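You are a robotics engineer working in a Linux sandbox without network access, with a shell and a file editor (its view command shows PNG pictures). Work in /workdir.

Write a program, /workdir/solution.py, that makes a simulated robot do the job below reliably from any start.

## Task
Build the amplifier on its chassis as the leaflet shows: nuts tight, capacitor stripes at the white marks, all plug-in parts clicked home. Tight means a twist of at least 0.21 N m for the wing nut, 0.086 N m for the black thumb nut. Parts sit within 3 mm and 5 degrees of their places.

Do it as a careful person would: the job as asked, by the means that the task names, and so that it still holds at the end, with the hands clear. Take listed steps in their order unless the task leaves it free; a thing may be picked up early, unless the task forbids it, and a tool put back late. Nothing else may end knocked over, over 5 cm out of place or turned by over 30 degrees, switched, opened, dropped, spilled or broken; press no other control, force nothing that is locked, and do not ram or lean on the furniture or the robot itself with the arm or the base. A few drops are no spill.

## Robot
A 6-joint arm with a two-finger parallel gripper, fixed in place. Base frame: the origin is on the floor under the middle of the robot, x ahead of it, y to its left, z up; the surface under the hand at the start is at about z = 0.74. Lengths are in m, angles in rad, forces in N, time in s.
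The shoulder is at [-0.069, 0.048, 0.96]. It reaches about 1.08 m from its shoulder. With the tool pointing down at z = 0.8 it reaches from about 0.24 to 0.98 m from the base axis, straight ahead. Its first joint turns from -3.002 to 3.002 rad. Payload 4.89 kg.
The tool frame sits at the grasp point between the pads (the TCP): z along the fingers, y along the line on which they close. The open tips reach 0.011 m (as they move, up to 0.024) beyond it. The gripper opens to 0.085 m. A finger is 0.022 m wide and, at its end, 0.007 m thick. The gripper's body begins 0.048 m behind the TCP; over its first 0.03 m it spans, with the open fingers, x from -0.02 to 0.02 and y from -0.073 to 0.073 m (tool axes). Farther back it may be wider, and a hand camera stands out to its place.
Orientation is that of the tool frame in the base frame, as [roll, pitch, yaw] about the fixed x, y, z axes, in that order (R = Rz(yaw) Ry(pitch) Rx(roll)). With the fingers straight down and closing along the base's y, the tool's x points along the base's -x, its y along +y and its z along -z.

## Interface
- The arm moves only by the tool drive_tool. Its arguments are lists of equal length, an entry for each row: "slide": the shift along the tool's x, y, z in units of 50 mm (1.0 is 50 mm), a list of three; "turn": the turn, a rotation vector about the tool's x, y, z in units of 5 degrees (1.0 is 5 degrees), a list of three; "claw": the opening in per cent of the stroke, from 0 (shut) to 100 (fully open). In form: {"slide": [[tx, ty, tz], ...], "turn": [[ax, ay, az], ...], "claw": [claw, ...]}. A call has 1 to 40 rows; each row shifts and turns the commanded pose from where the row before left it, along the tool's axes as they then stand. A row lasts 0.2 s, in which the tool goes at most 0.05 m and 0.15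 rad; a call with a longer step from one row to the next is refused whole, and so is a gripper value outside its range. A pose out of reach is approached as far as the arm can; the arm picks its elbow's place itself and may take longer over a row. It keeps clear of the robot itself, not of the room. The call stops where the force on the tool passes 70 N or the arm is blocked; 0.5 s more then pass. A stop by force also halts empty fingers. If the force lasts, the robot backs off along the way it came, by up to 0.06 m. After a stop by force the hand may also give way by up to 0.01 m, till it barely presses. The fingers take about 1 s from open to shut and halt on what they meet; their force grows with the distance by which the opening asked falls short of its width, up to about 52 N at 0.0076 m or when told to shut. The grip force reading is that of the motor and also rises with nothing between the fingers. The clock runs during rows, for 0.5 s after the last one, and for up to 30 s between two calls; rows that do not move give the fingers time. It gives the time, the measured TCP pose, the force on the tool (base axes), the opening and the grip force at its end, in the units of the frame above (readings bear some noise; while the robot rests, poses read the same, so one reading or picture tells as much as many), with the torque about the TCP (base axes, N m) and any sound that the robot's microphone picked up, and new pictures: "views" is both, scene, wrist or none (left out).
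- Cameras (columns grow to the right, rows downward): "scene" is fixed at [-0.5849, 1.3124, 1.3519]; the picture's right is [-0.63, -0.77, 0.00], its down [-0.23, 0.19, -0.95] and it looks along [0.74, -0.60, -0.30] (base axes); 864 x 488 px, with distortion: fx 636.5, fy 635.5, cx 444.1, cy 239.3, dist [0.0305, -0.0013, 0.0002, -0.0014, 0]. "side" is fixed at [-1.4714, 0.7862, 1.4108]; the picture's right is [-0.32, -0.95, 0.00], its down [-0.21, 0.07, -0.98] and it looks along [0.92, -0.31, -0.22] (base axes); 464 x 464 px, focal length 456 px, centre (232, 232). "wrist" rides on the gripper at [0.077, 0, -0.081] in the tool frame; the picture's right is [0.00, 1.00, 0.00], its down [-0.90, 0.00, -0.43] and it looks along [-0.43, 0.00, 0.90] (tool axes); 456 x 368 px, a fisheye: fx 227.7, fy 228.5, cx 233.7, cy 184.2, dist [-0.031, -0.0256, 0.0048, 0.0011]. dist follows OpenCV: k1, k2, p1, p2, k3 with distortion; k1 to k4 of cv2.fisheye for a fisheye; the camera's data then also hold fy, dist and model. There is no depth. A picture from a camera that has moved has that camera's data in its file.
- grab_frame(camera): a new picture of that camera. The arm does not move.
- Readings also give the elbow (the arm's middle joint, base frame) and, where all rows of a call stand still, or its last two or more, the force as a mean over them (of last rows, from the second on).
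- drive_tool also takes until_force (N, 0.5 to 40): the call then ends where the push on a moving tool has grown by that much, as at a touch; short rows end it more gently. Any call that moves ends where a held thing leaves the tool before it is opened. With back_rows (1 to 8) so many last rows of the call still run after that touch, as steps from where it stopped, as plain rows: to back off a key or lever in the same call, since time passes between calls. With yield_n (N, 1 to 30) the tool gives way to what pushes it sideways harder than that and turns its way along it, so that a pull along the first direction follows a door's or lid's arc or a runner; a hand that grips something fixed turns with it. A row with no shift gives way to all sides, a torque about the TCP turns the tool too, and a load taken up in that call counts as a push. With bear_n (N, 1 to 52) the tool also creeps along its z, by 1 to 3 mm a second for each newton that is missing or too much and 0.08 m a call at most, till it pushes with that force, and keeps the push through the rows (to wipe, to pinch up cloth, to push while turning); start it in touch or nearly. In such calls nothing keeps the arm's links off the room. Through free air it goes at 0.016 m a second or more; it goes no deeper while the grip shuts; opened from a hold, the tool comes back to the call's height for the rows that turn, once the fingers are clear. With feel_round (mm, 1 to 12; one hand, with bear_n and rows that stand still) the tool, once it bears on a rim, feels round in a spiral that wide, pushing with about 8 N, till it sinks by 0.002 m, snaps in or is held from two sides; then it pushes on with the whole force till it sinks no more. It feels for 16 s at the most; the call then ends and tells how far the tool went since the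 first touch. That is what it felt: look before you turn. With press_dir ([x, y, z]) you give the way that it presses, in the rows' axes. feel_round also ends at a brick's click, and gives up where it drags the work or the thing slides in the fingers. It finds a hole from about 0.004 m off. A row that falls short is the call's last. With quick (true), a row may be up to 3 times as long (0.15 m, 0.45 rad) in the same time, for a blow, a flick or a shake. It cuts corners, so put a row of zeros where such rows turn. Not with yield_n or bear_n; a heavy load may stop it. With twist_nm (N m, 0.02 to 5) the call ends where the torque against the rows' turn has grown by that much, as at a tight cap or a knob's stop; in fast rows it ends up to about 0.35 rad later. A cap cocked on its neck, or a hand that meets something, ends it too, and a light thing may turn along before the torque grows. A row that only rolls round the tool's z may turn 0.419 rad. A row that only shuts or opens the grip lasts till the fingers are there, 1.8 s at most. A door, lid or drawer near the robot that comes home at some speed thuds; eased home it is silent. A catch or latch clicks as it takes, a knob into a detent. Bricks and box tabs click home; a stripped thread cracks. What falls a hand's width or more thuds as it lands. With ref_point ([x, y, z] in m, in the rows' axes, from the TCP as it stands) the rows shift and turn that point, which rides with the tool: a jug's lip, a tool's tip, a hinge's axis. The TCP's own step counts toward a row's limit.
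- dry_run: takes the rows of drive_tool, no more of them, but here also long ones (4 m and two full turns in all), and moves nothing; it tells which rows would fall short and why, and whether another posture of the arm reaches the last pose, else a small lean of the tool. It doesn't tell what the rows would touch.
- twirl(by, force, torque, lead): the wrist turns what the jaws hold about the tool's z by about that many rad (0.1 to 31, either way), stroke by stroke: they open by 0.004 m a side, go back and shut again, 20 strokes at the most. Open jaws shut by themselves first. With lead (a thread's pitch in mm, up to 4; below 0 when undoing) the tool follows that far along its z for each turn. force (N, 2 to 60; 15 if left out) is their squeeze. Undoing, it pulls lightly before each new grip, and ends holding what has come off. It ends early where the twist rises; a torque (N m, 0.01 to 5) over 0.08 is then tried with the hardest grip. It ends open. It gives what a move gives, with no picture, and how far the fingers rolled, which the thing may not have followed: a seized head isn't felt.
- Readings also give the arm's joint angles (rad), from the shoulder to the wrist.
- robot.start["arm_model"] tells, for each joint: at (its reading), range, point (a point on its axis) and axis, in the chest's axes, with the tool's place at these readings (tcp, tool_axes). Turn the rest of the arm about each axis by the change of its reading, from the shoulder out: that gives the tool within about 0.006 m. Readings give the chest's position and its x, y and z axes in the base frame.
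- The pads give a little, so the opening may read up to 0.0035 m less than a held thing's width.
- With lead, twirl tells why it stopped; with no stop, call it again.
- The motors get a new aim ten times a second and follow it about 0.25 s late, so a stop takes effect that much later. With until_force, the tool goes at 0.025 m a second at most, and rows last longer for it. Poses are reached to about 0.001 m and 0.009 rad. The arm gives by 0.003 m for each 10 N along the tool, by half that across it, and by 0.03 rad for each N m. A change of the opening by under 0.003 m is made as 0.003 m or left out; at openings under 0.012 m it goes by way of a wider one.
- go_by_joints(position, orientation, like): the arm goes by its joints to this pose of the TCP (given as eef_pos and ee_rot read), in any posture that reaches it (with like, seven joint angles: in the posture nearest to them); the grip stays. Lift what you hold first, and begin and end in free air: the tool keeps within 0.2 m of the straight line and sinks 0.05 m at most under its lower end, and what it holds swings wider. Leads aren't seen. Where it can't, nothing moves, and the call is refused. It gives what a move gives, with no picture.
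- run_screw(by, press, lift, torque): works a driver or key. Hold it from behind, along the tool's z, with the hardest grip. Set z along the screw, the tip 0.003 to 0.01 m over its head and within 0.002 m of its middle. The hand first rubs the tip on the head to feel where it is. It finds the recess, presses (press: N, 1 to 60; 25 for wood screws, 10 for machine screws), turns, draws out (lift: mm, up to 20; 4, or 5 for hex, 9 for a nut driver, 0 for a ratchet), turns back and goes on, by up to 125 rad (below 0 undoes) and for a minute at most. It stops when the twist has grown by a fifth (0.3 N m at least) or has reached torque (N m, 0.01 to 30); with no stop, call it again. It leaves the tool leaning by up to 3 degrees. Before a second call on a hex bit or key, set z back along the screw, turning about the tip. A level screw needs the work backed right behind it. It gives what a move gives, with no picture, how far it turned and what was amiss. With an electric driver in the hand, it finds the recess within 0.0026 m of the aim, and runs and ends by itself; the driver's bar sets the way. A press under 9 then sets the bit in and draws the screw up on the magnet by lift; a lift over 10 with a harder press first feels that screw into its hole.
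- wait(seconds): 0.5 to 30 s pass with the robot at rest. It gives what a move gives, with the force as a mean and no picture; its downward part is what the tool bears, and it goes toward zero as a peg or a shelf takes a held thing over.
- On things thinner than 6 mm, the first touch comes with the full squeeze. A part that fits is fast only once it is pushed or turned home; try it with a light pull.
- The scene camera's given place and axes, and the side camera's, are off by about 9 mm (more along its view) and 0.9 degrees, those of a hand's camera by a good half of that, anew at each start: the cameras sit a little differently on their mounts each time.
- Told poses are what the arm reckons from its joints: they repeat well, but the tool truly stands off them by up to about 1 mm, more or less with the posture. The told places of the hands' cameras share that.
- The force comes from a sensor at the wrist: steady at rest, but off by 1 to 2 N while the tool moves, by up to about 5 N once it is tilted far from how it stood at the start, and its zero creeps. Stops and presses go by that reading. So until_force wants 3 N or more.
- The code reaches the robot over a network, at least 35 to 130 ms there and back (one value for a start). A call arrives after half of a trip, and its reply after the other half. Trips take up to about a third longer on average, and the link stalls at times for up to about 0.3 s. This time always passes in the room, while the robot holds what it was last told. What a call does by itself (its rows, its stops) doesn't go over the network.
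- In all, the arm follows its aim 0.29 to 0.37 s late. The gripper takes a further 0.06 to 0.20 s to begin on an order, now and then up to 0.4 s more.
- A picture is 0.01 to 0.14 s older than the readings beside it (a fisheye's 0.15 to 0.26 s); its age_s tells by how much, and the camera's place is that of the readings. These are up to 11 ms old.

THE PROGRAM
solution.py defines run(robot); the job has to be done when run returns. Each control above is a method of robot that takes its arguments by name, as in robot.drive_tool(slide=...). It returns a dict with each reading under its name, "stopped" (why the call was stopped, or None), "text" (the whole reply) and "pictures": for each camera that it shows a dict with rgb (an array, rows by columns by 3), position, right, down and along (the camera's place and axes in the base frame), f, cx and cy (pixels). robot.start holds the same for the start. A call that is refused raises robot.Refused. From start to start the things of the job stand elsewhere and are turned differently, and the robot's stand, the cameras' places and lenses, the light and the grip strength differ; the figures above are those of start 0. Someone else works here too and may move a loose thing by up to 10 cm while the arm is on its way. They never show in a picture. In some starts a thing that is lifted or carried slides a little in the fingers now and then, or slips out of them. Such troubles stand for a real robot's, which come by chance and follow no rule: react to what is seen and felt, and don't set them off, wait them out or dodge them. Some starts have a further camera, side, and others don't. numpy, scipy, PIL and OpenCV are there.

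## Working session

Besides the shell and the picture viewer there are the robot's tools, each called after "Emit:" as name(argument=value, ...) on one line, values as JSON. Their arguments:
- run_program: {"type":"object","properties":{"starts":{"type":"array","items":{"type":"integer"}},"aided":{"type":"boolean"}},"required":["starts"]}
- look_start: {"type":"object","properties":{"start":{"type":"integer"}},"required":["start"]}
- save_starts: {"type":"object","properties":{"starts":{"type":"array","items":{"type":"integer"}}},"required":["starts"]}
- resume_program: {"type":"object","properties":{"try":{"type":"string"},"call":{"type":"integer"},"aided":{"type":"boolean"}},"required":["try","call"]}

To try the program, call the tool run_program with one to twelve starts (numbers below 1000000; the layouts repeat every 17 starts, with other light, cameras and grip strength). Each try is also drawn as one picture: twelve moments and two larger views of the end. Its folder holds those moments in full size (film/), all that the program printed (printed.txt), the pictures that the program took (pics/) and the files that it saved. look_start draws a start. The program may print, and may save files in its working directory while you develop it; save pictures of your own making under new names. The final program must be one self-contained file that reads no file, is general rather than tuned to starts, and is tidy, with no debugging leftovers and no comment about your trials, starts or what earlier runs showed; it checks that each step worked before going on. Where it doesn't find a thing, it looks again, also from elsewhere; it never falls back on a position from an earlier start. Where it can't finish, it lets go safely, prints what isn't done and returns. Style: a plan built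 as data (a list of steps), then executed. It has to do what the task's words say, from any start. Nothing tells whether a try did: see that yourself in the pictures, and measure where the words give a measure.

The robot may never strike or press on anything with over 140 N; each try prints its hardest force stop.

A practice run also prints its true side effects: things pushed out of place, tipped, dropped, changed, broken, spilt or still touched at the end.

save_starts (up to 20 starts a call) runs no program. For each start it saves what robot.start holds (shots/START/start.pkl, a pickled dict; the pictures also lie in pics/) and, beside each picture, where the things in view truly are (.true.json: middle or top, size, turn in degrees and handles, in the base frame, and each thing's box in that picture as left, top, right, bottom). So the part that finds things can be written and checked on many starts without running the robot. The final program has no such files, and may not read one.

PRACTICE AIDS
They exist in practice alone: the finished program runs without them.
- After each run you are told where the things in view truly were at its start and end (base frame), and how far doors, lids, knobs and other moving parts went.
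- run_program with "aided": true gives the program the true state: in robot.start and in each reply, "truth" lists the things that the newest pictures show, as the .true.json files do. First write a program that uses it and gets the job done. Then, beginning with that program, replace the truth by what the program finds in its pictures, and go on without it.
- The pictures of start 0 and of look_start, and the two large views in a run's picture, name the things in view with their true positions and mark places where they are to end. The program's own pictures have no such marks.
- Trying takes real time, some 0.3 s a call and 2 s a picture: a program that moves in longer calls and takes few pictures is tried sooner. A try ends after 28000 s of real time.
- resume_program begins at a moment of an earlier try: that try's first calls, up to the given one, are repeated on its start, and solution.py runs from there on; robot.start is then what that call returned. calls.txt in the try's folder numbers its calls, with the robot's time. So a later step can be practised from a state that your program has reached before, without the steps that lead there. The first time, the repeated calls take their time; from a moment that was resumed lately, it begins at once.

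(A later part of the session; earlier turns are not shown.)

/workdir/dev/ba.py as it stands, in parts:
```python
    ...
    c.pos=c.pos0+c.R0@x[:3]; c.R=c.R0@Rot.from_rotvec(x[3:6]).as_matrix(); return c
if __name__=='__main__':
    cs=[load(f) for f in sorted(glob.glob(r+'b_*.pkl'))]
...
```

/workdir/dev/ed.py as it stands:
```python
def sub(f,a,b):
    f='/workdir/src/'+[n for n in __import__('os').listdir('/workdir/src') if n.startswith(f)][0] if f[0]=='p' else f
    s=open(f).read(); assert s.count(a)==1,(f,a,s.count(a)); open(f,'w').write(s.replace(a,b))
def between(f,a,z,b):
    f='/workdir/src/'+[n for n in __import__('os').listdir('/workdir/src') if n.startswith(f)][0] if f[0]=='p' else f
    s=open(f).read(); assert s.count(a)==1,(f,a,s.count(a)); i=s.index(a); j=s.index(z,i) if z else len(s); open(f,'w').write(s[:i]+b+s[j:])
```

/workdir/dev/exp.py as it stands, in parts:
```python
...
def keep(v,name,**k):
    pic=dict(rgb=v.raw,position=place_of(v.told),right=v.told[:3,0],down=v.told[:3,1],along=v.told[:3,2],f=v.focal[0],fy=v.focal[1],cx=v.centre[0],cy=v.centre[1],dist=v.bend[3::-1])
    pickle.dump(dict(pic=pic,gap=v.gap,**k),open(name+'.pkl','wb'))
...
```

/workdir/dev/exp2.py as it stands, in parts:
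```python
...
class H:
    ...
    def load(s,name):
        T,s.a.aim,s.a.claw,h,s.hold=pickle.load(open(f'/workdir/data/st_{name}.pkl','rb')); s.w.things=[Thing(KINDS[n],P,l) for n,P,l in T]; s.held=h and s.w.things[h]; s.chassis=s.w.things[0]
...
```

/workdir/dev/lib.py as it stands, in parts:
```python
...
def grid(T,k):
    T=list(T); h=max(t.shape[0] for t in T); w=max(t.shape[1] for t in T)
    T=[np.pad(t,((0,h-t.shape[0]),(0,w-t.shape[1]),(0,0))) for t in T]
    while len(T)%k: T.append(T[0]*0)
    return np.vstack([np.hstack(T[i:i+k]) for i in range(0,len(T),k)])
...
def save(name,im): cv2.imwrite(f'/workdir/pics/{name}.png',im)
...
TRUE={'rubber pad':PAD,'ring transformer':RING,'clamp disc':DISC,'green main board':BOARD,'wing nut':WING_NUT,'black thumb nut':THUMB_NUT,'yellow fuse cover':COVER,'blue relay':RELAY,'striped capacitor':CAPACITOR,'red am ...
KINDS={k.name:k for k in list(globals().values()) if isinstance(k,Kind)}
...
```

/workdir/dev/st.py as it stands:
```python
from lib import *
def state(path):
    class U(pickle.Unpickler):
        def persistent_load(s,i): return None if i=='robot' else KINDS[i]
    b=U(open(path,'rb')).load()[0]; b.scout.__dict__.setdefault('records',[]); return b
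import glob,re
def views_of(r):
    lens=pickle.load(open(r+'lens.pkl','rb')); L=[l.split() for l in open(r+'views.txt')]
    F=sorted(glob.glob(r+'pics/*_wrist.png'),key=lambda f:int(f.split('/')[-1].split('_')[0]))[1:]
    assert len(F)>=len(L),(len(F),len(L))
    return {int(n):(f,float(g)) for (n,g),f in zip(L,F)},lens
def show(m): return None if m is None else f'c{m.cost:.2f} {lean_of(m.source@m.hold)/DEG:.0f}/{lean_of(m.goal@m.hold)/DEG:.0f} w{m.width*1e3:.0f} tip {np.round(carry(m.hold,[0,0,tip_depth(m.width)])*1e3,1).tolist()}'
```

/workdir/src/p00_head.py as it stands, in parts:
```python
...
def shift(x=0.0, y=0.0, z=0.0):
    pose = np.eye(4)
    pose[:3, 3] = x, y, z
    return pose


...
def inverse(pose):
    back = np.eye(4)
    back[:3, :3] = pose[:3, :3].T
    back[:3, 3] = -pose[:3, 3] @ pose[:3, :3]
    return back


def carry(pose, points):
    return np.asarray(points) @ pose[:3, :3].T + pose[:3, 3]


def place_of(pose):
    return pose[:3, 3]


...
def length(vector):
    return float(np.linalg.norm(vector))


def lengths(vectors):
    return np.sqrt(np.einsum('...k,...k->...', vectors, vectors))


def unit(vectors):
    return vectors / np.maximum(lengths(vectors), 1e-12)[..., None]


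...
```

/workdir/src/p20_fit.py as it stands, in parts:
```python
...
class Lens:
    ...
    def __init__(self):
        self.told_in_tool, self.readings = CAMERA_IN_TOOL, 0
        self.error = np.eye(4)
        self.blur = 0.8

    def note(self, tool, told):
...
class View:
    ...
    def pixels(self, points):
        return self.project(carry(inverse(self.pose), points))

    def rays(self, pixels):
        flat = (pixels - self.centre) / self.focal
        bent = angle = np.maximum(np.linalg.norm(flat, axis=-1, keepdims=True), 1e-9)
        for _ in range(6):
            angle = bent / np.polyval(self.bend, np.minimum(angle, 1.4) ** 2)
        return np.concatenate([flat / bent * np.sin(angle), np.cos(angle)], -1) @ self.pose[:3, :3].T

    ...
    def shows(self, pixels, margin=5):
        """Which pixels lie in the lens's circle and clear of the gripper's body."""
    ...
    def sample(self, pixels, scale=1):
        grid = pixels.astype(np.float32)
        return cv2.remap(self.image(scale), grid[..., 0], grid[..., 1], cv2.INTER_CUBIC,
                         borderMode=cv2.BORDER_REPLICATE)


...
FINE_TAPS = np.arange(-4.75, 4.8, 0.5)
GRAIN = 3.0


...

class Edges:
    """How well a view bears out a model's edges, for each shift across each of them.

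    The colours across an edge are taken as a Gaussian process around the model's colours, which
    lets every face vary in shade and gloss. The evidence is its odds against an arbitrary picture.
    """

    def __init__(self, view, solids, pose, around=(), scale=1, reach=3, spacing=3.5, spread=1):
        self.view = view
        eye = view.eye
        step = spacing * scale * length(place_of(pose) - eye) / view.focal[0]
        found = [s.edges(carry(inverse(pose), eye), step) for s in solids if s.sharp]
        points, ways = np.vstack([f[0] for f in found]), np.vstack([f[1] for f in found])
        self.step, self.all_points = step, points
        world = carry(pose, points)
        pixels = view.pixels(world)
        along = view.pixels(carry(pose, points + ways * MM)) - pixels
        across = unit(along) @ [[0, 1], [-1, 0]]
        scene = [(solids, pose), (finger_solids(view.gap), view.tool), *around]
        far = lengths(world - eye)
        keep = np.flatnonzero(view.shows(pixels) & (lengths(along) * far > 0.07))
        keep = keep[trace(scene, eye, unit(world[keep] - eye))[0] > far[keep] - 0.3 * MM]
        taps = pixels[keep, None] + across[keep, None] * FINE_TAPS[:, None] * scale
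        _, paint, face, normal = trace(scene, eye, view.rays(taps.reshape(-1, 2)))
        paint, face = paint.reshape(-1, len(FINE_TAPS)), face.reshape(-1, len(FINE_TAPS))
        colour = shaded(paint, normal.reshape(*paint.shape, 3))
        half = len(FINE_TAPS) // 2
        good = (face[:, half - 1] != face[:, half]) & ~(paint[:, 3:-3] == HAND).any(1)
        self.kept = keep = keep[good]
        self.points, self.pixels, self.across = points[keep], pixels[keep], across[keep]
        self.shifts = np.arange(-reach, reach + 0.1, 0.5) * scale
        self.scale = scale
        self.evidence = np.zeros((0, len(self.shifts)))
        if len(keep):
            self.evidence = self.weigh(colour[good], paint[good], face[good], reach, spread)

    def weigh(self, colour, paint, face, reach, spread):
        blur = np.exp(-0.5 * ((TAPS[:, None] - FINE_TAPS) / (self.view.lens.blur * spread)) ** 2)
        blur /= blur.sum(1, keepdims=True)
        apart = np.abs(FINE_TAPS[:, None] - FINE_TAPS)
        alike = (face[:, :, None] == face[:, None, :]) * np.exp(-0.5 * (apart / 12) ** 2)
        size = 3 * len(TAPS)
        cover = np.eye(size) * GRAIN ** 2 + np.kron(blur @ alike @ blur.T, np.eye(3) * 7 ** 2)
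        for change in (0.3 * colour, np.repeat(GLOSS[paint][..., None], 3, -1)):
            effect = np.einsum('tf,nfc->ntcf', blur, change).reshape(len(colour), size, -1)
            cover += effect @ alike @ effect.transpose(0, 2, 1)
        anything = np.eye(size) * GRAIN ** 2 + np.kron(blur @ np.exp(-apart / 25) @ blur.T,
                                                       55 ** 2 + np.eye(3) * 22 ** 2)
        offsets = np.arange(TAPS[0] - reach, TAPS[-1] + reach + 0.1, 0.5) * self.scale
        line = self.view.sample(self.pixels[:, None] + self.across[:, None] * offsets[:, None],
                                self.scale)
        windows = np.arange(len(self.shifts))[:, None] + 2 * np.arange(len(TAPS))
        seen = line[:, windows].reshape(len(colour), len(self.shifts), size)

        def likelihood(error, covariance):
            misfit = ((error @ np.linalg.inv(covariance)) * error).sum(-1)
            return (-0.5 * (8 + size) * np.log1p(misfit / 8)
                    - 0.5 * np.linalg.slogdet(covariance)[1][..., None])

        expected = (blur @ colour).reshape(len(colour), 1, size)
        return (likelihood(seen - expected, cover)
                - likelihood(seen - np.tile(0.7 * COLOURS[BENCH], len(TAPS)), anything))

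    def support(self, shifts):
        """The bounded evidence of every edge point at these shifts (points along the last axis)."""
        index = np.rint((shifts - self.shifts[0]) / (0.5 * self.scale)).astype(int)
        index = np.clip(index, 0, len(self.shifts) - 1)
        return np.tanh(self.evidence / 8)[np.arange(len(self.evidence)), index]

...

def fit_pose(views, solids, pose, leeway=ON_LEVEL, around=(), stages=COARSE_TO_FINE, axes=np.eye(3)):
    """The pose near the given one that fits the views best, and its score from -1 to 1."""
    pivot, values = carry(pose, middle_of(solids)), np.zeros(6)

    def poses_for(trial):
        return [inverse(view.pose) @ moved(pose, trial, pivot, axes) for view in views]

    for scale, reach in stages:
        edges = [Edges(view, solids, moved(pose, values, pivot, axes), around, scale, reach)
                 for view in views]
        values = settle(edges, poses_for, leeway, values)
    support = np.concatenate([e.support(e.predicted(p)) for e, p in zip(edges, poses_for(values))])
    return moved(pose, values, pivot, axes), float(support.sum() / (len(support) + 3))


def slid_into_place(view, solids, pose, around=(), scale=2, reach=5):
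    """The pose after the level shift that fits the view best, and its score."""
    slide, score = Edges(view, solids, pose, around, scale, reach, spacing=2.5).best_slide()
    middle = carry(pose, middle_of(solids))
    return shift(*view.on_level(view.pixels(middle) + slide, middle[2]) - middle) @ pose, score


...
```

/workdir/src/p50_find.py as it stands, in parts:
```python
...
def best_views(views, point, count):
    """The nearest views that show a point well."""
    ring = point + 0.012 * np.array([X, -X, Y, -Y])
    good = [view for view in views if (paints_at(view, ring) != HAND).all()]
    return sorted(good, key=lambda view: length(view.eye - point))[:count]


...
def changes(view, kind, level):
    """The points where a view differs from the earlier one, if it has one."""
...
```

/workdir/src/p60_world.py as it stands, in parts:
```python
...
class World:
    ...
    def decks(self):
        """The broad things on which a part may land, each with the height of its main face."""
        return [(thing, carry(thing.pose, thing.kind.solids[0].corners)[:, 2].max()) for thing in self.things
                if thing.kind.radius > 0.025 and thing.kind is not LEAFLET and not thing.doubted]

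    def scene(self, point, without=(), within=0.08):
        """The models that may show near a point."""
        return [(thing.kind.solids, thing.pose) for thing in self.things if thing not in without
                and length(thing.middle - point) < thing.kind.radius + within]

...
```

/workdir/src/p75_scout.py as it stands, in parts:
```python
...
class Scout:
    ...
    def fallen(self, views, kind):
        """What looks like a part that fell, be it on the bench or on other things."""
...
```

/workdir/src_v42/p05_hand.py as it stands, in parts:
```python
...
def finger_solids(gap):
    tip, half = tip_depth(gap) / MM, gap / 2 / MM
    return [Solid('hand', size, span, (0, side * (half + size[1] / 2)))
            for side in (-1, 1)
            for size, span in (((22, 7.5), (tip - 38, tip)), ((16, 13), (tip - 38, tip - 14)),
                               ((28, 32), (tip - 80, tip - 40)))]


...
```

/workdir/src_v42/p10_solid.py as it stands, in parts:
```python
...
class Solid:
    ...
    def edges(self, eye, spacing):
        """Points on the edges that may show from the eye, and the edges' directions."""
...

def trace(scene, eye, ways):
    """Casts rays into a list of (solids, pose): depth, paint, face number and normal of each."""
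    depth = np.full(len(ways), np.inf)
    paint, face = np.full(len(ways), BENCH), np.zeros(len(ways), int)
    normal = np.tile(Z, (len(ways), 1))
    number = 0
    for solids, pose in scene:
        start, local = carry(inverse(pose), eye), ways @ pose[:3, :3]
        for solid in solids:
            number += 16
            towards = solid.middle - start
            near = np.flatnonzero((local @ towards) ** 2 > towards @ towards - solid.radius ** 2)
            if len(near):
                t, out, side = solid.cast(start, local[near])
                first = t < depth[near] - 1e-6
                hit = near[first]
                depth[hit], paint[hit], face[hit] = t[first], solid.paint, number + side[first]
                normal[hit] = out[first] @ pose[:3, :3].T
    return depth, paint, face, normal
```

```bash
cd /workdir && grep -h "left the tool" runs/04[0-2]*/log.txt | wc -l; for f in runs/04[0-2]*/log.txt; do grep -H -B6 -A8 "stop: .*left the tool" $f | grep "==\|take\|stop:\|examine\|FALL\|!!" | cut -c1-190; done | head -90
```

```text
32
runs/040_start34/log.txt-35 == rubber pad on the bolt clock 76 real 144
runs/040_start34/log.txt-39  examine rubber pad->rubber pad merit 1.29 at [-320.0, -53.5, 22.0] moved [-0.4, -0.8, -0.0] z [-0.0, -0.0, 1.0]  | true ubber pad d[0.2, -0.0, 0.3] tilt 0
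runs/040_start34/log.txt-39  take cost -0.27 lean 0/0 w56 tip [0.0, 0.0, 2.0]
runs/040_start34/log.txt:46   stop: stopped in row 1: the held thing left the tool; the commande [-0.2, 0.0, 0.9] 0.0352
runs/040_start34/log.txt-48 !! Setback: the fingers did not close on the rubber pad.
runs/040_start34/log.txt-49 == rubber pad on the bolt clock 127 real 171
runs/040_start34/log.txt-53  examine rubber pad->rubber pad merit 1.27 at [-328.7, -57.9, 22.0] moved [-9.2, 2.9, 0.0] z [-0.0, -0.0, 1.0]  | true ubber pad d[0.0, -0.0, 0.3] tilt 0
runs/040_start34/log.txt-53  take cost -0.27 lean 0/0 w56 tip [0.0, 0.0, 2.0]
runs/040_start34/log.txt-62 !! Setback: the fingers did not close on the rubber pad.
runs/040_start34/log.txt-63 == rubber pad on the bolt clock 154 real 190
runs/040_start34/log.txt-67  examine rubber pad->rubber pad merit 1.23 at [-337.3, -62.6, 22.0] moved [-9.5, 2.9, 0.0] z [0.0, -0.0, 1.0]  | true ubber pad d[0.6, -0.2, 0.3] tilt 0
runs/040_start34/log.txt-67  take cost -0.27 lean 0/0 w56 tip [0.0, 0.0, 2.0]
runs/040_start34/log.txt-80  examine rubber pad->rubber pad merit 1.21 at [-336.4, -61.5, 22.0] moved [1.3, 0.1, 0.0] z [-0.0, -0.0, 1.0]  | true ubber pad d[-0.0, -0.1, 0.3] tilt 0
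runs/040_start34/log.txt-80  take cost -0.27 lean 0/0 w56 tip [0.0, 0.0, 2.0]
runs/040_start34/log.txt:105   stop: stopped in row 2: the held thing left the tool; the commande [0.5, 0.3, 0.2] 0.036
runs/040_start34/log.txt-105 !! Setback: the arm stopped: stopped in row 2: the held thing left the tool; the commanded pose is now the measured one.
runs/040_start34/log.txt-106 == rubber pad on the bolt clock 230 real 250
runs/040_start34/log.txt-111  examine rubber pad->rubber pad merit 0.57 at [-121.2, 7.4, 2.0] moved [3.1, 7.7, -0.0] z [0.0, 0.0, 1.0]  | true ubber pad d[1.5, 6.3, -7.7] tilt 0
runs/040_start34/log.txt-111 !! Setback: there is no room to grip the rubber pad.
runs/040_start34/log.txt-112 == rubber pad on the bolt clock 269 real 320
runs/040_start34/log.txt-116  examine rubber pad->rubber pad merit 0.58 at [-115.6, 4.2, 2.0] moved [1.7, -6.2, 0.0] z [0.0, 0.0, 1.0]  | true ubber pad d[3.2, 0.1, -7.7] tilt 0
runs/040_start34/log.txt-116 !! Setback: there is no room to grip the rubber pad.
runs/040_start35/log.txt-35 == rubber pad on the bolt clock 71 real 108
runs/040_start35/log.txt-39  examine rubber pad->rubber pad merit 1.21 at [-306.4, -55.0, 22.0] moved [-2.8, -2.1, -0.0] z [-0.0, -0.0, 1.0]  | true ubber pad d[-0.3, -1.5, -0.1] tilt 0
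runs/040_start35/log.txt-39  take cost -0.27 lean 0/0 w56 tip [0.0, 0.0, 2.0]
runs/040_start35/log.txt:45   stop: stopped in row 1: the held thing left the tool; the commande [-0.3, 0.0, 0.3] 0.0365
runs/040_start35/log.txt-47 !! Setback: the fingers did not close on the rubber pad.
runs/040_start35/log.txt-48 == rubber pad on the bolt clock 116 real 143
runs/040_start35/log.txt-53  examine rubber pad->rubber pad merit 1.18 at [-306.6, -54.2, 22.0] moved [0.3, 0.5, 0.0] z [-0.0, -0.0, 1.0]  | true ubber pad d[-0.8, -0.9, -0.1] tilt 0
runs/040_start35/log.txt-53  take cost -0.27 lean 0/0 w56 tip [0.0, 0.0, 2.0]
runs/040_start35/log.txt:59   stop: stopped in row 1: the held thing left the tool; the commande [0.2, 0.7, 0.6] 0.0365
runs/040_start35/log.txt-61 !! Setback: the fingers did not close on the rubber pad.
runs/040_start35/log.txt-62 == rubber pad on the bolt clock 143 real 167
runs/040_start35/log.txt-67  examine rubber pad->rubber pad merit 1.18 at [-305.9, -53.8, 22.0] moved [0.7, -0.1, 0.0] z [0.0, -0.0, 1.0]  | true ubber pad d[-1.1, -1.1, -0.1] tilt 0
runs/040_start35/log.txt-67  take cost -0.27 lean 0/0 w56 tip [0.0, 0.0, 2.0]
runs/040_start35/log.txt-75 !! Setback: the fingers did not close on the rubber pad.
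runs/040_start35/log.txt-76 == rubber pad on the bolt clock 170 real 186
runs/040_start35/log.txt-81  examine rubber pad->rubber pad merit 1.09 at [-298.0, -51.1, 22.0] moved [7.3, -3.5, 0.0] z [-0.0, -0.0, 1.0]  | true ubber pad d[-0.6, -0.7, -0.1] tilt 0
runs/040_start35/log.txt-81  take cost -0.27 lean 0/0 w56 tip [0.0, 0.0, 2.0]
runs/040_start35/log.txt:87   stop: stopped in row 1: the held thing left the tool; the commande [0.6, -0.9, 1.7] 0.036
runs/040_start35/log.txt-89 !! Setback: the fingers did not close on the rubber pad.
runs/040_start35/log.txt-90 == rubber pad on the bolt clock 199 real 207
runs/040_start35/log.txt-95  examine rubber pad->rubber pad merit 1.16 at [-306.6, -53.5, 22.0] moved [-7.8, 4.4, 0.0] z [-0.0, -0.0, 1.0]  | true ubber pad d[-0.3, -1.3, -0.1] tilt 0
runs/040_start35/log.txt-95  take cost -0.27 lean 0/0 w56 tip [0.0, 0.0, 2.0]
runs/040_start35/log.txt-103 !! Setback: the fingers did not close on the rubber pad.
runs/040_start35/log.txt-104 == rubber pad on the bolt clock 227 real 229
runs/040_start35/log.txt-109  examine rubber pad->rubber pad merit 1.17 at [-314.8, -55.2, 22.0] moved [-7.2, 4.6, 0.0] z [-0.0, -0.0, 1.0]  | true ubber pad d[-0.3, -1.7, -0.1] tilt 0
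runs/040_start35/log.txt-109  take cost -0.27 lean 0/0 w56 tip [0.0, 0.0, 2.0]
runs/040_start36/log.txt-80  examine rubber pad->rubber pad merit 0.54 at [-257.6, -23.2, 2.0] moved [-4.4, 10.8, -20.0] z [-0.0, -0.0, 1.0]  | true ubber pad d[1.3, 2.8, -19.0] tilt 26
runs/040_start36/log.txt-80 !! Setback: there is no room to grip the rubber pad.
runs/040_start36/log.txt-81 == rubber pad on the bolt clock 206 real 248
runs/040_start36/log.txt-85  examine rubber pad->rubber pad merit 0.99 at [-256.8, -27.1, 21.1] moved [-2.1, -3.4, 19.1] z [0.2, -0.4, 0.9]  | true ubber pad d[-0.8, -0.5, 0.1] tilt 26
runs/040_start36/log.txt-85  take cost 0.74 lean 26/0 w56 tip [-1.1, 1.7, 2.0]
runs/040_start36/log.txt:99   stop: stopped in row 1: the held thing left the tool; the commande [-0.1, 0.0, 0.4] 0.036
runs/040_start36/log.txt-100 !! CRASH
runs/040_start37/log.txt-110  take cost -0.27 lean 0/0 w56 tip [0.0, 0.0, 2.0]
runs/040_start37/log.txt:129   stop: stopped in row 1: the held thing left the tool; the commande [-2.6, -1.5, 1.0] 0.036
runs/040_start37/log.txt-130 !! Setback: the rubber pad stopped 48.5 mm over its seat.
runs/040_start37/log.txt-131 == rubber pad on the bolt clock 283 real 286
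runs/040_start37/log.txt-135  examine rubber pad->rubber pad merit 0.66 at [-118.1, 4.5, 2.0] moved [7.9, 3.2, -0.0] z [0.0, 0.0, 1.0]  | true ubber pad d[1.3, -2.1, -8.1] tilt 0
runs/040_start37/log.txt-135 !! Setback: there is no room to grip the rubber pad.
runs/040_start37/log.txt-136 == rubber pad on the bolt clock 321 real 355
runs/040_start37/log.txt-140  examine rubber pad->rubber pad merit 0.62 at [-123.1, 2.9, 2.0] moved [-1.6, 5.0, 0.0] z [0.0, 0.0, 1.0]  | true ubber pad d[-0.3, 2.9, -8.1] tilt 0
runs/040_start37/log.txt-140 !! Setback: there is no room to grip the rubber pad.
runs/040_start38/log.txt-39  examine rubber pad->rubber pad merit 1.40 at [-285.6, -66.5, 22.0] moved [-1.0, -2.1, -0.0] z [-0.0, -0.0, 1.0]  | true ubber pad d[-0.2, 0.6, 0.3] tilt 0
runs/040_start38/log.txt-39  take cost -0.27 lean 0/0 w56 tip [0.0, 0.0, 2.0]
runs/040_start38/log.txt-47 !! Setback: the fingers did not close on the rubber pad.
runs/040_start38/log.txt-48 == rubber pad on the bolt clock 118 real 170
runs/040_start38/log.txt-52  examine rubber pad->rubber pad merit 1.24 at [-284.5, -65.9, 22.0] moved [1.2, -0.4, 0.0] z [0.0, -0.0, 1.0]  | true ubber pad d[0.0, 0.3, 0.3] tilt 0
runs/040_start38/log.txt-52  take cost -0.27 lean 0/0 w56 tip [0.0, 0.0, 2.0]
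runs/040_start38/log.txt:59   stop: stopped in row 1: the held thing left the tool; the commande [-0.1, -1.1, 0.6] 0.0369
runs/040_start38/log.txt-61 !! Setback: the fingers did not close on the rubber pad.
runs/040_start38/log.txt-62 == rubber pad on the bolt clock 148 real 189
runs/040_start38/log.txt-66  examine rubber pad->rubber pad merit 1.30 at [-284.1, -65.5, 22.0] moved [0.6, -0.0, 0.0] z [0.0, -0.0, 1.0]  | true ubber pad d[-0.4, 0.3, 0.3] tilt 0
runs/040_start38/log.txt-66  take cost -0.27 lean 0/0 w56 tip [0.0, 0.0, 2.0]
runs/040_start38/log.txt-75 !! Setback: the fingers did not close on the rubber pad.
runs/040_start38/log.txt-76 == rubber pad on the bolt clock 177 real 209
runs/040_start38/log.txt-80  examine rubber pad->rubber pad merit 1.22 at [-274.8, -62.1, 22.0] moved [9.0, -4.2, 0.0] z [0.0, -0.0, 1.0]  | true ubber pad d[-0.5, 0.1, 0.3] tilt 0
runs/040_start38/log.txt-80  take cost -0.27 lean 0/0 w56 tip [0.0, 0.0, 2.0]
runs/040_start38/log.txt:105   stop: stopped in row 4: the held thing left the tool; the commande [1.8, -0.1, 0.4] 0.0363
runs/040_start38/log.txt-105 !! Setback: the arm stopped: stopped in row 4: the held thing left the tool; the commanded pose is now the measured one.
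runs/040_start38/log.txt-106 == rubber pad on the bolt clock 230 real 255
runs/040_start38/log.txt-110  examine rubber pad->rubber pad merit 0.62 at [-122.4, -1.7, 2.0] moved [-7.8, 1.7, -0.0] z [0.0, 0.0, 1.0]  | true ubber pad d[-0.4, 3.3, -7.7] tilt 0
runs/040_start38/log.txt-110 !! Setback: there is no room to grip the rubber pad.
runs/040_start38/log.txt-111 == rubber pad on the bolt clock 267 real 327
runs/040_start38/log.txt-115  examine rubber pad->rubber pad merit 0.64 at [-117.8, -1.6, 2.0] moved [3.3, -3.2, 0.0] z [0.0, 0.0, 1.0]  | true ubber pad d[2.9, 0.1, -7.7] tilt 0
runs/040_start38/log.txt-115 !! Setback: there is no room to grip the rubber pad.
runs/040_start39/log.txt-39  examine rubber pad->rubber pad merit 1.31 at [-306.7, -53.0, 22.0] moved [-1.0, -1.5, -0.0] z [-0.0, -0.0, 1.0]  | true ubber pad d[-0.6, 0.3, 0.1] tilt 0
runs/040_start39/log.txt-39  take cost -0.27 lean 0/0 w56 tip [0.0, 0.0, 2.0]
runs/040_start39/log.txt-47 !! Setback: the fingers did not close on the rubber pad.
```

```bash
cd /workdir && for f in runs/04[12]*/log.txt; do n=$(grep -c "^[0-9]* == " $f); echo "$f steps $n last: $(tail -1 $f | cut -c1-80)"; grep -B12 "stop: .*left the tool" $f | grep "==\|stop:\|lined" | cut -c1-110 | tail -4; grep "slid in" $f | cut -c1-100; done
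```

```text
runs/041_start34/log.txt steps 9 last: 227 !! left: 16 wing nut real 475
runs/041_start35/log.txt steps 6 last: 610 !! left: 19 rubber pad on the bolt real 785
35 == rubber pad on the bolt clock 71 real 107
49   stop: stopped in row 23: the held thing left the tool; the command [-0.1, 0.3, -0.3] 0.0504
runs/041_start36/log.txt steps 9 last: 453 !! left: 16 wing nut real 757
runs/041_start37/log.txt steps 9 last: 219 !! left: 16 wing nut real 453
runs/041_start38/log.txt steps 9 last: 217 !! left: 16 wing nut real 454
runs/041_start39/log.txt steps 22 last: 2739 !! left: 0  real 5643
100 !! Setback: the ring transformer has slid in the fingers.
125 !! Setback: the ring transformer has slid in the fingers.
151 !! Setback: the ring transformer has slid in the fingers.
runs/041_start40/log.txt steps 6 last: 1222 !! left: 14 back thumb nut real 2485
runs/041_start41/log.txt steps 19 last: 1720 !! left: 0  real 3926
runs/041_start42/log.txt steps 10 last: 246 !! left: 16 wing nut real 497
35 == rubber pad on the bolt clock 73 real 160
53   lined up: off [-0.1, -0.4] [-1.9, 0.7, -0.2]
83 == ring transformer on the pad clock 175 real 232
97   stop: stopped in row 6: the held thing left the tool; the commande [0.0, 0.5, -0.3] 0.0372
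runs/041_start43/log.txt steps 6 last: 1365 !! left: 14 back thumb nut real 2786
runs/041_start44/log.txt steps 15 last: 1900 !! left: 10 relay real 3615
runs/041_start45/log.txt steps 11 last: 945 !! left: 14 back thumb nut real 1538
runs/042_start46/log.txt steps 19 last: 1279 !! left: 0  real 3017
runs/042_start47/log.txt steps 20 last: 1292 !! left: 0  real 2934
850   lined up: off [-0.5, -0.0] [-0.1, -2.1, 0.9]
866 == fuse cover clock 1532 real 2007
880   stop: stopped in row 4: the held thing left the tool; the commande [0.7, -0.8, -1.4] 0.0253
runs/042_start48/log.txt steps 19 last: 1217 !! left: 0  real 2809
runs/042_start49/log.txt steps 9 last: 395 !! left: 16 wing nut real 979
130 == clamp disc on the transformer clock 245 real 316
149   lined up: off [0.1, -0.5] [1.1, 4.7, 0.2]
162 == wing nut clock 299 real 381
176   stop: stopped in row 6: the held thing left the tool; the commande [-0.4, -0.9, 0.6] 0.0125
runs/042_start50/log.txt steps 9 last: 317 !! left: 16 wing nut real 767
146   lined up: off [0.3, -0.0] [0.1, 0.4, 0.5]
159 == wing nut clock 304 real 385
198   stop: stopped in row 15: the held thing left the tool; the command [-0.6, 0.5, -0.6] 0.0124
runs/042_start51/log.txt steps 19 last: 1352 !! left: 0  real 3128
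runs/042_start52/log.txt steps 18 last: 1743 !! left: 11 front fuse real 3814
367 == main board on the studs clock 696 real 936
385   lined up: off [0.6, -0.5] [-1.4, -1.1, -1.8]
398 == back thumb nut clock 755 real 1012
411   stop: stopped in row 4: the held thing left the tool; the commande [-0.9, -0.4, -0.3] 0.0
runs/042_start53/log.txt steps 19 last: 1227 !! left: 0  real 3052
runs/042_start54/log.txt steps 20 last: 1388 !! left: 0  real 3169
runs/042_start55/log.txt steps 9 last: 269 !! left: 16 wing nut real 610
runs/042_start56/log.txt steps 22 last: 1448 !! left: 0  real 3206
1263 !! Setback: the amplifier card has slid in the fingers.
runs/042_start57/log.txt steps 22 last: 1498 !! left: 0  real 3476
1382 !! Setback: the orange knob has slid in the fingers.
1414 !! Setback: the orange knob has slid in the fingers.
1447 !! Setback: the orange knob has slid in the fingers.
```

```bash
cd /workdir && cp -r src src_v43 && cat dev/ed.py && cat > dev/t_fall.py <<'E'
from st import *
import sys
def loadfall(path):
    class U(pickle.Unpickler):
        def persistent_load(s,i): return None if i=='robot' else KINDS[i]
    return U(open(path,'rb')).load()
if __name__=='__main__':
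    b,V,kind,truth=loadfall(sys.argv[1]); sc=b.scout
    T=[u for u in truth if TRUE.get(u['name']) is kind]; print(T)
    ims=[]
    for v in V:
        im=v.raw[...,::-1].copy()
        for deck,level in b.world.decks():
            if deck.fitted:
                for p in changes(v,kind,level): cv2.circle(im,tuple(int(a) for a in v.pixels(p)),4,(0,0,255),1)
        ims.append(im)
        if v.earlier is not None: ims.append(np.clip(np.abs(v.raw.astype(int)-v.earlier.raw)*4,0,255).astype(np.uint8))
    save('a',grid(ims,3))
    print([(round(t.likeness,2),np.round(carry(inverse(sc.chassis.pose),t.middle)*1e3)) for t in sc.fallen(V,kind)])
E
cd dev && python t_fall.py ../runs/043_start59/fall0281.pkl
```

```text
def sub(f,a,b):
    f='/workdir/src/'+[n for n in __import__('os').listdir('/workdir/src') if n.startswith(f)][0] if f[0]=='p' else f
    s=open(f).read(); assert s.count(a)==1,(f,a,s.count(a)); open(f,'w').write(s.replace(a,b))
def between(f,a,z,b):
    f='/workdir/src/'+[n for n in __import__('os').listdir('/workdir/src') if n.startswith(f)][0] if f[0]=='p' else f
    s=open(f).read(); assert s.count(a)==1,(f,a,s.count(a)); i=s.index(a); j=s.index(z,i) if z else len(s); open(f,'w').write(s[:i]+b+s[j:])
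[{'name': 'clamp disc', 'centre': [0.372, 0.525, 0.75], 'size': [0.048, 0.048, 0.004], 'yaw': -56.0, 'tilt': 0, 'foot_top_z': [0.748, 0.752]}]
[(np.float64(0.54), array([  4., -67.,   2.])), (np.float64(0.49), array([-224.,  239.,    2.])), (np.float64(0.48), array([  87., -106.,    2.])), (np.float64(0.4), array([-182.,  256.,    2.])), (np.float64(0.39), array([ -1., 233.,   2.])), (np.float64(0.37), array([158., -61.,   2.])), (np.float64(0.36), array([-23., 238.,   2.])), (np.float64(0.35), array([-158.,  -48.,    2.])), (np.float64(0.33), array([161., -16.,   2.])), (np.float64(0.33), array([337., -37.,   2.])), (np.float64(0.3), array([ 37., 220.,   2.])), (np.float64(0.3), array([-117.,  243.,    2.])), (np.float64(0.29), array([ 36., 211.,   2.])), (np.float64(0.28), array([-140.,   94.,    2.])), (np.float64(0.28), array([-112.,   95.,    2.])), (np.float64(0.28), array([-115.,   95.,    2.])), (np.float64(0.27), array([-36.,  94.,   2.])), (np.float64(0.27), array([ 73., 208.,   2.])), (np.float64(0.27), array([-51.,  94.,   2.])), (np.float64(0.26), array([162.,  23.,   2.])), (np.float64(0.25), array([ 86., 304.,   2.])), (np.float64(0.24), array([232., 147.,   2.])), (np.float64(0.22), array([ 9., 94.,  2.])), (np.float64(0.18), array([75., 99.,  2.])), (np.float64(0.15), array([-165.,   28.,    2.])), (np.float64(0.14), array([-194.,  137.,    2.])), (np.float64(0.13), array([ 57., 126.,   2.])), (np.float64(0.52), array([-108.,  -55.,   10.]))]
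```

View /workdir/pics/a.png

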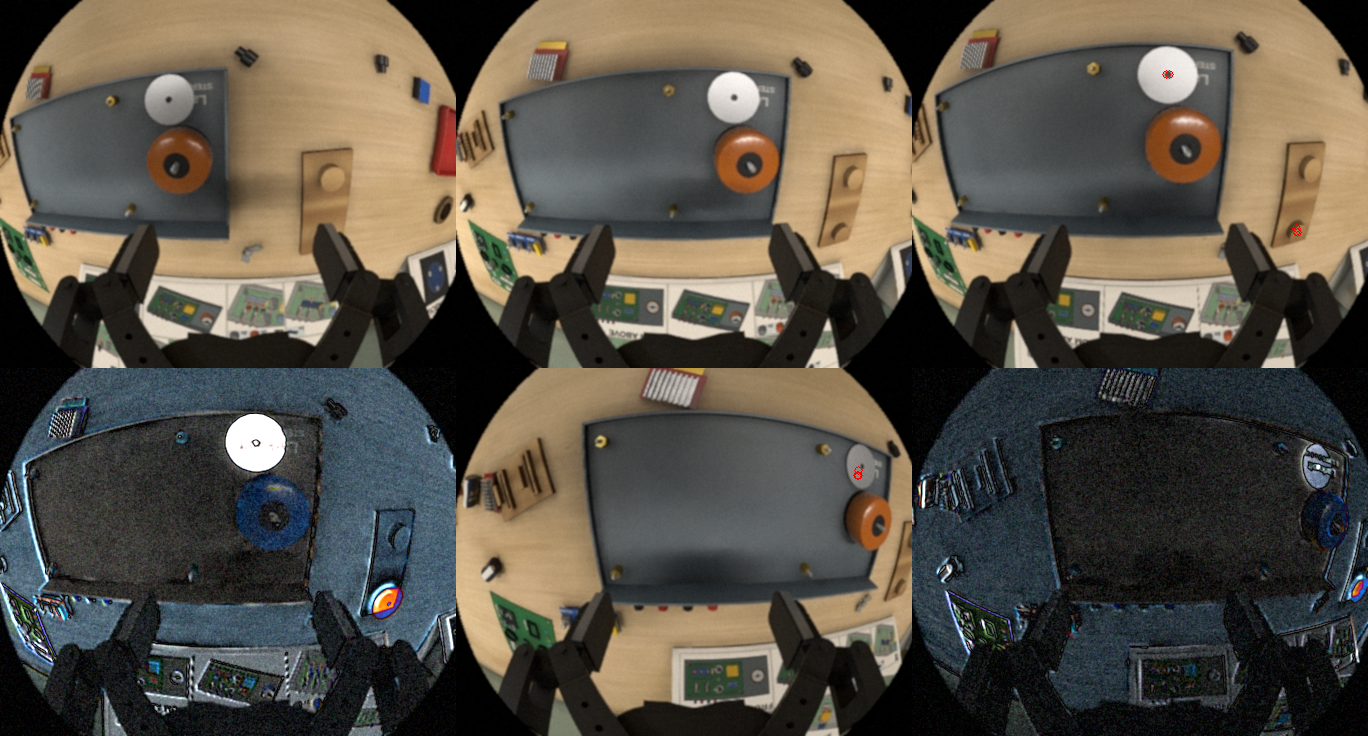

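```bash
cd /workdir/dev && python - <<'E'
from ed import *
sub('p20','''    lets every face vary in shade and gloss. The evidence is its odds against an arbitrary picture.
    """

    def __init__(self, view, solids, pose, around=(), scale=1, reach=3, spacing=3.5, spread=1):
''','''    lets every face vary in shade and gloss. The evidence is its odds against an arbitrary picture.
    If strict, only the model's outline counts, and a plain surface counts against it.
    """

    def __init__(self, view, solids, pose, around=(), scale=1, reach=3, spacing=3.5, strict=False):
''')
sub('p20','''        self.kept = keep = keep[good]
''','''        if strict:
            own = (face > 0) & (face < FACES * (len(solids) + 1))
            good &= own[:, half - 1] != own[:, half]
        self.kept = keep = keep[good]
''')
sub('p20','''face[good], reach, spread)

    def weigh(self, colour, paint, face, reach, spread):
        blur = np.exp(-0.5 * ((TAPS[:, None] - FINE_TAPS) / (self.view.lens.blur * spread)) ** 2)
''','''face[good], reach, strict)

    def weigh(self, colour, paint, face, reach, strict):
        blur = np.exp(-0.5 * ((TAPS[:, None] - FINE_TAPS) / BLUR) ** 2)
''')
sub('p20','''        anything = np.eye(size) * GRAIN ** 2 + np.kron(blur @ np.exp(-apart / 25) @ blur.T,
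                                                       55 ** 2 + np.eye(3) * 22 ** 2)
''','''        rivals = [np.eye(size) * GRAIN ** 2 + np.kron(blur @ kernel @ blur.T, 55 ** 2 + np.eye(3) * 22 ** 2)
                  for kernel in (np.exp(-apart / 25), np.exp(-0.5 * (apart / 40) ** 2))[:1 + strict]]
''')
sub('p20','''        return (likelihood(seen - expected, cover)
                - likelihood(seen - np.tile(0.7 * COLOURS[BENCH], len(TAPS)), anything))
''','''        middling = np.tile(0.7 * COLOURS[BENCH], len(TAPS))
        return (likelihood(seen - expected, cover)
                - np.max([likelihood(seen - middling, rival) for rival in rivals], 0))
''')
sub('p20','GRAIN = 3.0\n','GRAIN, BLUR = 3.0, 0.8\n')
sub('p20','        self.blur = 0.8\n','')
sub('p10','number += 16','number += FACES')
sub('p10','''def trace(scene, eye, ways):''','''FACES = 16


def trace(scene, eye, ways):''')
sub('p20','''def fit_pose(views, solids, pose, leeway=ON_LEVEL, around=(), stages=COARSE_TO_FINE, axes=np.eye(3)):
''','''def fit_pose(views, solids, pose, leeway=ON_LEVEL, around=(), stages=COARSE_TO_FINE, axes=np.eye(3),
             strict=False):
''')
sub('p20','''around, scale, reach)
                 for view in views]''','''around, scale, reach,
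                       strict=strict) for view in views]''')
E
cat > t_pres.py <<'E'
from t_fall import *
for path in ['043_start59/fall0281','043_start59/fall0062','043_start58/fall0062','043_start59/fall0164']:
    b,V,kind,truth=loadfall(f'../runs/{path}.pkl'); sc=b.scout
    T=[u for u in truth if TRUE.get(u['name']) is kind]; print(path,[(np.round(carry(inverse(sc.chassis.pose),u['centre'])*1e3),u['tilt']) for u in T])
    for t in sorted(sc.fallen(V,kind),key=lambda t:-t.likeness)[:7]:
        W=best_views(V,t.middle,3); ar=b.world.scene(t.middle); t0=time.time()
        if not W: continue
        P,f=fit_pose(W,kind.solids,t.pose,around=ar); P2,g=fit_pose(W,kind.solids,t.pose,around=ar,strict=True); P3,h=fit_pose(W,kind.solids,t.pose,ASKEW,ar,WIDE_TO_FINE,strict=True)
        print('  ',np.round(carry(inverse(sc.chassis.pose),t.middle)*1e3),f'like {t.likeness:.2f} fit {f:.2f} strict {g:.2f} askew {h:.2f}',len(W),f'{time.time()-t0:.2f}s')
E
python t_pres.py
```

```text
043_start59/fall0281 [(array([-109.,  -55.,   10.]), 0)]
   [  4. -67.   2.] like 0.54 fit 0.34 strict 0.23 askew 0.34 3 0.10s
   [-108.  -55.   10.] like 0.52 fit 0.65 strict 0.61 askew 0.73 3 0.14s
   [-224.  239.    2.] like 0.49 fit 0.00 strict 0.00 askew 0.00 1 0.02s
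   [  87. -106.    2.] like 0.48 fit -0.44 strict -0.26 askew -0.47 2 0.08s
   [-182.  256.    2.] like 0.40 fit 0.00 strict 0.00 askew 0.00 3 0.05s
   [ -1. 233.   2.] like 0.39 fit 0.00 strict 0.00 askew 0.00 3 0.06s
   [158. -61.   2.] like 0.37 fit -0.18 strict -0.50 askew 0.04 2 0.06s
043_start59/fall0062 [(array([-154.,   10.,   18.]), 18)]
   [-157.   13.   10.] like 0.62 fit 0.32 strict 0.20 askew 0.75 3 0.16s
   [-164.   18.    2.] like 0.52 fit -0.06 strict -0.10 askew 0.73 3 0.12s
   [-128.   76.    2.] like 0.46 fit 0.00 strict 0.00 askew 0.00 3 0.06s
   [-68.  83.   2.] like 0.45 fit 0.52 strict 0.00 askew 0.00 3 0.07s
   [157. -58.   2.] like 0.39 fit -0.57 strict -0.65 askew -0.27 2 0.07s
   [-57. 292.   2.] like 0.36 fit 0.00 strict 0.00 askew 0.00 3 0.05s
   [-187.   20.    2.] like 0.34 fit -0.62 strict -0.82 askew 0.05 3 0.12s
043_start58/fall0062 [(array([-132.,   -0.,   33.]), 65)]
   [-134.    5.   10.] like 0.50 fit 0.34 strict -0.14 askew -0.07 3 0.15s
   [160. -57.   2.] like 0.41 fit -0.27 strict -0.50 askew -0.40 2 0.08s
   [-160.    9.   10.] like 0.38 fit -0.13 strict -0.57 askew -0.62 3 0.14s
   [ 66. 267.   2.] like 0.32 fit 0.00 strict 0.00 askew 0.00 1 0.02s
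   [337.   6.   2.] like 0.32 fit -0.46 strict -0.52 askew -0.43 1 0.04s
   [-171.   12.    2.] like 0.31 fit -0.90 strict -0.96 askew -0.94 3 0.11s
   [183. -35.   2.] like 0.30 fit -0.63 strict -0.80 askew -0.62 2 0.07s
043_start59/fall0164 [(array([-217.,  -53.,   15.]), 0)]
   [-216.  -54.   15.] like 0.60 fit 0.44 strict 0.00 askew 0.00 3 0.09s
   [-199.  -53.   23.] like 0.27 fit -0.50 strict -0.50 askew -0.50 3 0.09s
```

```bash
cd /workdir/dev && python - <<'E'
from ed import *
between('p20','class Edges:','    def support(self, shifts):','''class Edges:
    """How well a view bears out a model's edges, for each shift across each of them.

    The colours across an edge are taken as a Gaussian process around the model's colours, which
    lets every face vary in shade and gloss. The evidence is its odds against an arbitrary picture
    and, if strict, also against the scene without the model.
    """

    def __init__(self, view, solids, pose, around=(), scale=1, reach=3, spacing=3.5, strict=False):
        self.view = view
        eye = view.eye
        step = spacing * scale * length(place_of(pose) - eye) / view.focal[0]
        found = [s.edges(carry(inverse(pose), eye), step) for s in solids if s.sharp]
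        points, ways = np.vstack([f[0] for f in found]), np.vstack([f[1] for f in found])
        world = carry(pose, points)
        pixels = view.pixels(world)
        along = view.pixels(carry(pose, points + ways * MM)) - pixels
        across = unit(along) @ [[0, 1], [-1, 0]]
        scene = [(solids, pose), (finger_solids(view.gap), view.tool), *around]
        far = lengths(world - eye)
        keep = np.flatnonzero(view.shows(pixels) & (lengths(along) * far > 0.07))
        keep = keep[trace(scene, eye, unit(world[keep] - eye))[0] > far[keep] - 0.3 * MM]
        taps = view.rays(pixels[keep, None] + across[keep, None] * FINE_TAPS[:, None] * scale)
        looks = [appearance(some, eye, taps) for some in (scene, scene[1:])[:1 + strict]]
        _, paint, face = looks[0]
        half = len(FINE_TAPS) // 2
        good = (face[:, half - 1] != face[:, half]) & ~(paint[:, 3:-3] == HAND).any(1)
        keep = keep[good]
        self.points, self.pixels, self.across = points[keep], pixels[keep], across[keep]
        self.shifts = np.arange(-reach, reach + 0.1, 0.5) * scale
        self.scale = scale
        self.evidence = np.zeros((0, len(self.shifts)))
        if len(keep):
            seen = self.profiles(reach)
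            own, *rivals = (profile_odds(seen, *(part[good] for part in look)) for look in looks)
            self.evidence = own - np.max([log_density(seen - MIDDLING, ANYTHING), *rivals], 0)

    def profiles(self, reach):
        """The picture's colours across each edge point, for each shift."""
        offsets = np.arange(TAPS[0] - reach, TAPS[-1] + reach + 0.1, 0.5) * self.scale
        line = self.view.sample(self.pixels[:, None] + self.across[:, None] * offsets[:, None], self.scale)
        windows = np.arange(len(self.shifts))[:, None] + 2 * np.arange(len(TAPS))
        return line[:, windows].reshape(len(line), len(self.shifts), -1)

''')
between('p20','GRAIN, BLUR = 3.0, 0.8','class Edges:','''APART = np.abs(FINE_TAPS[:, None] - FINE_TAPS)
BLUR = np.exp(-0.5 * ((TAPS[:, None] - FINE_TAPS) / 0.8) ** 2)
BLUR /= BLUR.sum(1, keepdims=True)
GRAIN = np.eye(3 * len(TAPS)) * 3.0 ** 2
MIDDLING = np.tile(0.7 * COLOURS[BENCH], len(TAPS))
ANYTHING = GRAIN + np.kron(BLUR @ np.exp(-APART / 25) @ BLUR.T, 55 ** 2 + np.eye(3) * 22 ** 2)


def appearance(scene, eye, ways):
    """The colour, paint and face that a scene shows along each of some rays."""
    _, paint, face, normal = trace(scene, eye, ways.reshape(-1, 3))
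    colour = COLOURS[paint] * (0.68 + 0.32 * np.maximum(normal[:, 2:], 0))
    return colour.reshape(ways.shape), paint.reshape(ways.shape[:-1]), face.reshape(ways.shape[:-1])


def log_density(error, covariance):
    misfit = ((error @ np.linalg.inv(covariance)) * error).sum(-1)
    return (-0.5 * (8 + error.shape[-1]) * np.log1p(misfit / 8)
            - 0.5 * np.linalg.slogdet(covariance)[1][..., None])


def profile_odds(seen, colour, paint, face):
    """The log-likelihood of the colours seen across edges, given how a scene appears there."""
    alike = (face[:, :, None] == face[:, None, :]) * np.exp(-0.5 * (APART / 12) ** 2)
    cover = GRAIN + np.kron(BLUR @ alike @ BLUR.T, np.eye(3) * 7 ** 2)
    for change in (0.3 * colour, np.repeat(GLOSS[paint][..., None], 3, -1)):
        effect = np.einsum('tf,nfc->ntcf', BLUR, change).reshape(len(colour), len(GRAIN), -1)
        cover += effect @ alike @ effect.transpose(0, 2, 1)
    return log_density(seen - (BLUR @ colour).reshape(len(colour), 1, -1), cover)


''')
sub('p10','number += FACES','number += 16')
sub('p10','''FACES = 16


''','')
E
grep -n "shaded\|all_points\|\.kept\|\.step\b" ../src/*.py; python t_pres.py
```

```text
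../src/p50_find.py:55:        self.step = max(0.8, radius * per_metre / (18 if radius < 0.1 else 36))
../src/p50_find.py:56:        self.reach = int(reach * per_metre / self.step + 1)
../src/p50_find.py:57:        half = int(1.1 * radius * per_metre / self.step + 4) + self.reach
../src/p50_find.py:58:        pixels = view.pixels(point) + self.step * np.mgrid[-half:half + 1, -half:half + 1].T
../src/p50_find.py:65:        odds = likelihoods(view, view.sample(pixels, 1 if self.step < 2 else 2))
../src/p50_find.py:93:        there = self.view.pixels(middle) + (cell[::-1] - self.reach) * self.step
043_start59/fall0281 [(array([-109.,  -55.,   10.]), 0)]
   [  4. -67.   2.] like 0.54 fit 0.34 strict -0.05 askew 0.00 3 0.11s
   [-108.  -55.   10.] like 0.52 fit 0.65 strict 0.64 askew 0.74 3 0.19s
   [-224.  239.    2.] like 0.49 fit 0.00 strict 0.00 askew 0.00 1 0.02s
   [  87. -106.    2.] like 0.48 fit -0.44 strict -0.36 askew -0.64 2 0.11s
   [-182.  256.    2.] like 0.40 fit 0.00 strict 0.00 askew 0.00 3 0.05s
   [ -1. 233.   2.] like 0.39 fit 0.00 strict 0.00 askew 0.00 3 0.06s
   [158. -61.   2.] like 0.37 fit -0.18 strict 0.07 askew -0.20 2 0.07s
043_start59/fall0062 [(array([-154.,   10.,   18.]), 18)]
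   [-157.   13.   10.] like 0.62 fit 0.32 strict 0.18 askew 0.69 3 0.22s
   [-164.   18.    2.] like 0.52 fit -0.06 strict -0.14 askew 0.68 3 0.16s
   [-128.   76.    2.] like 0.46 fit 0.00 strict 0.00 askew 0.00 3 0.07s
   [-68.  83.   2.] like 0.45 fit 0.52 strict 0.00 askew 0.00 3 0.09s
   [157. -58.   2.] like 0.39 fit -0.57 strict -0.71 askew -0.38 2 0.07s
   [-57. 292.   2.] like 0.36 fit 0.00 strict 0.00 askew 0.00 3 0.05s
   [-187.   20.    2.] like 0.34 fit -0.62 strict -0.72 askew -0.06 3 0.15s
043_start58/fall0062 [(array([-132.,   -0.,   33.]), 65)]
   [-134.    5.   10.] like 0.50 fit 0.34 strict -0.40 askew -0.34 3 0.21s
   [160. -57.   2.] like 0.41 fit -0.27 strict -0.51 askew -0.60 2 0.09s
   [-160.    9.   10.] like 0.38 fit -0.13 strict -0.60 askew -0.67 3 0.20s
   [ 66. 267.   2.] like 0.32 fit 0.00 strict 0.00 askew 0.00 1 0.02s
   [337.   6.   2.] like 0.32 fit -0.46 strict -0.57 askew -0.65 1 0.05s
   [-171.   12.    2.] like 0.31 fit -0.90 strict -0.94 askew -0.91 3 0.14s
   [183. -35.   2.] like 0.30 fit -0.63 strict -0.72 askew -0.88 2 0.09s
043_start59/fall0164 [(array([-217.,  -53.,   15.]), 0)]
   [-216.  -54.   15.] like 0.60 fit 0.44 strict 0.44 askew 0.58 3 0.14s
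   [-199.  -53.   23.] like 0.27 fit -0.50 strict -0.49 askew 0.58 3 0.13s
```

```bash
cd /workdir && cat runs/04[12]*/log.txt | grep "examine" | grep "| true" | sed -E 's/.*examine ([a-z ]+)->([a-z ]+) merit.* tilt ([0-9]+).*/\2 \3/' | awk '{t=$NF; $NF=""; print $0, int((t+7)/15)*15}' | sort | uniq -c; ls runs/042_start46/*.jpg | grep -i "knob\|cover" | head
```

```text
     25 amplifier card  90
     21 capacitor  0
      1 capacitor  180
     22 capacitor  90
     24 clamp disc  0
     10 control board  0
     30 fuse  15
     14 fuse cover  0
     26 grey knob  0
     15 main board  0
      4 orange knob  0
     10 relay  0
     39 relay  90
     28 ring transformer  0
     25 rubber pad  0
      1 rubber pad  15
     26 thumb nut  0
      1 thumb nut  15
     60 thumb nut  90
     19 wing nut  0
     69 wing nut  90
runs/042_start46/o0940_exfusecover.jpg
runs/042_start46/o0953_holdfusecover.jpg
runs/042_start46/o1177_exgreyknob.jpg
runs/042_start46/o1190_holdgreyknob.jpg
runs/042_start46/o1210_exgreyknob.jpg
runs/042_start46/o1223_holdgreyknob.jpg
runs/042_start46/o1246_exorangeknob.jpg
runs/042_start46/o1259_holdorangeknob.jpg
```

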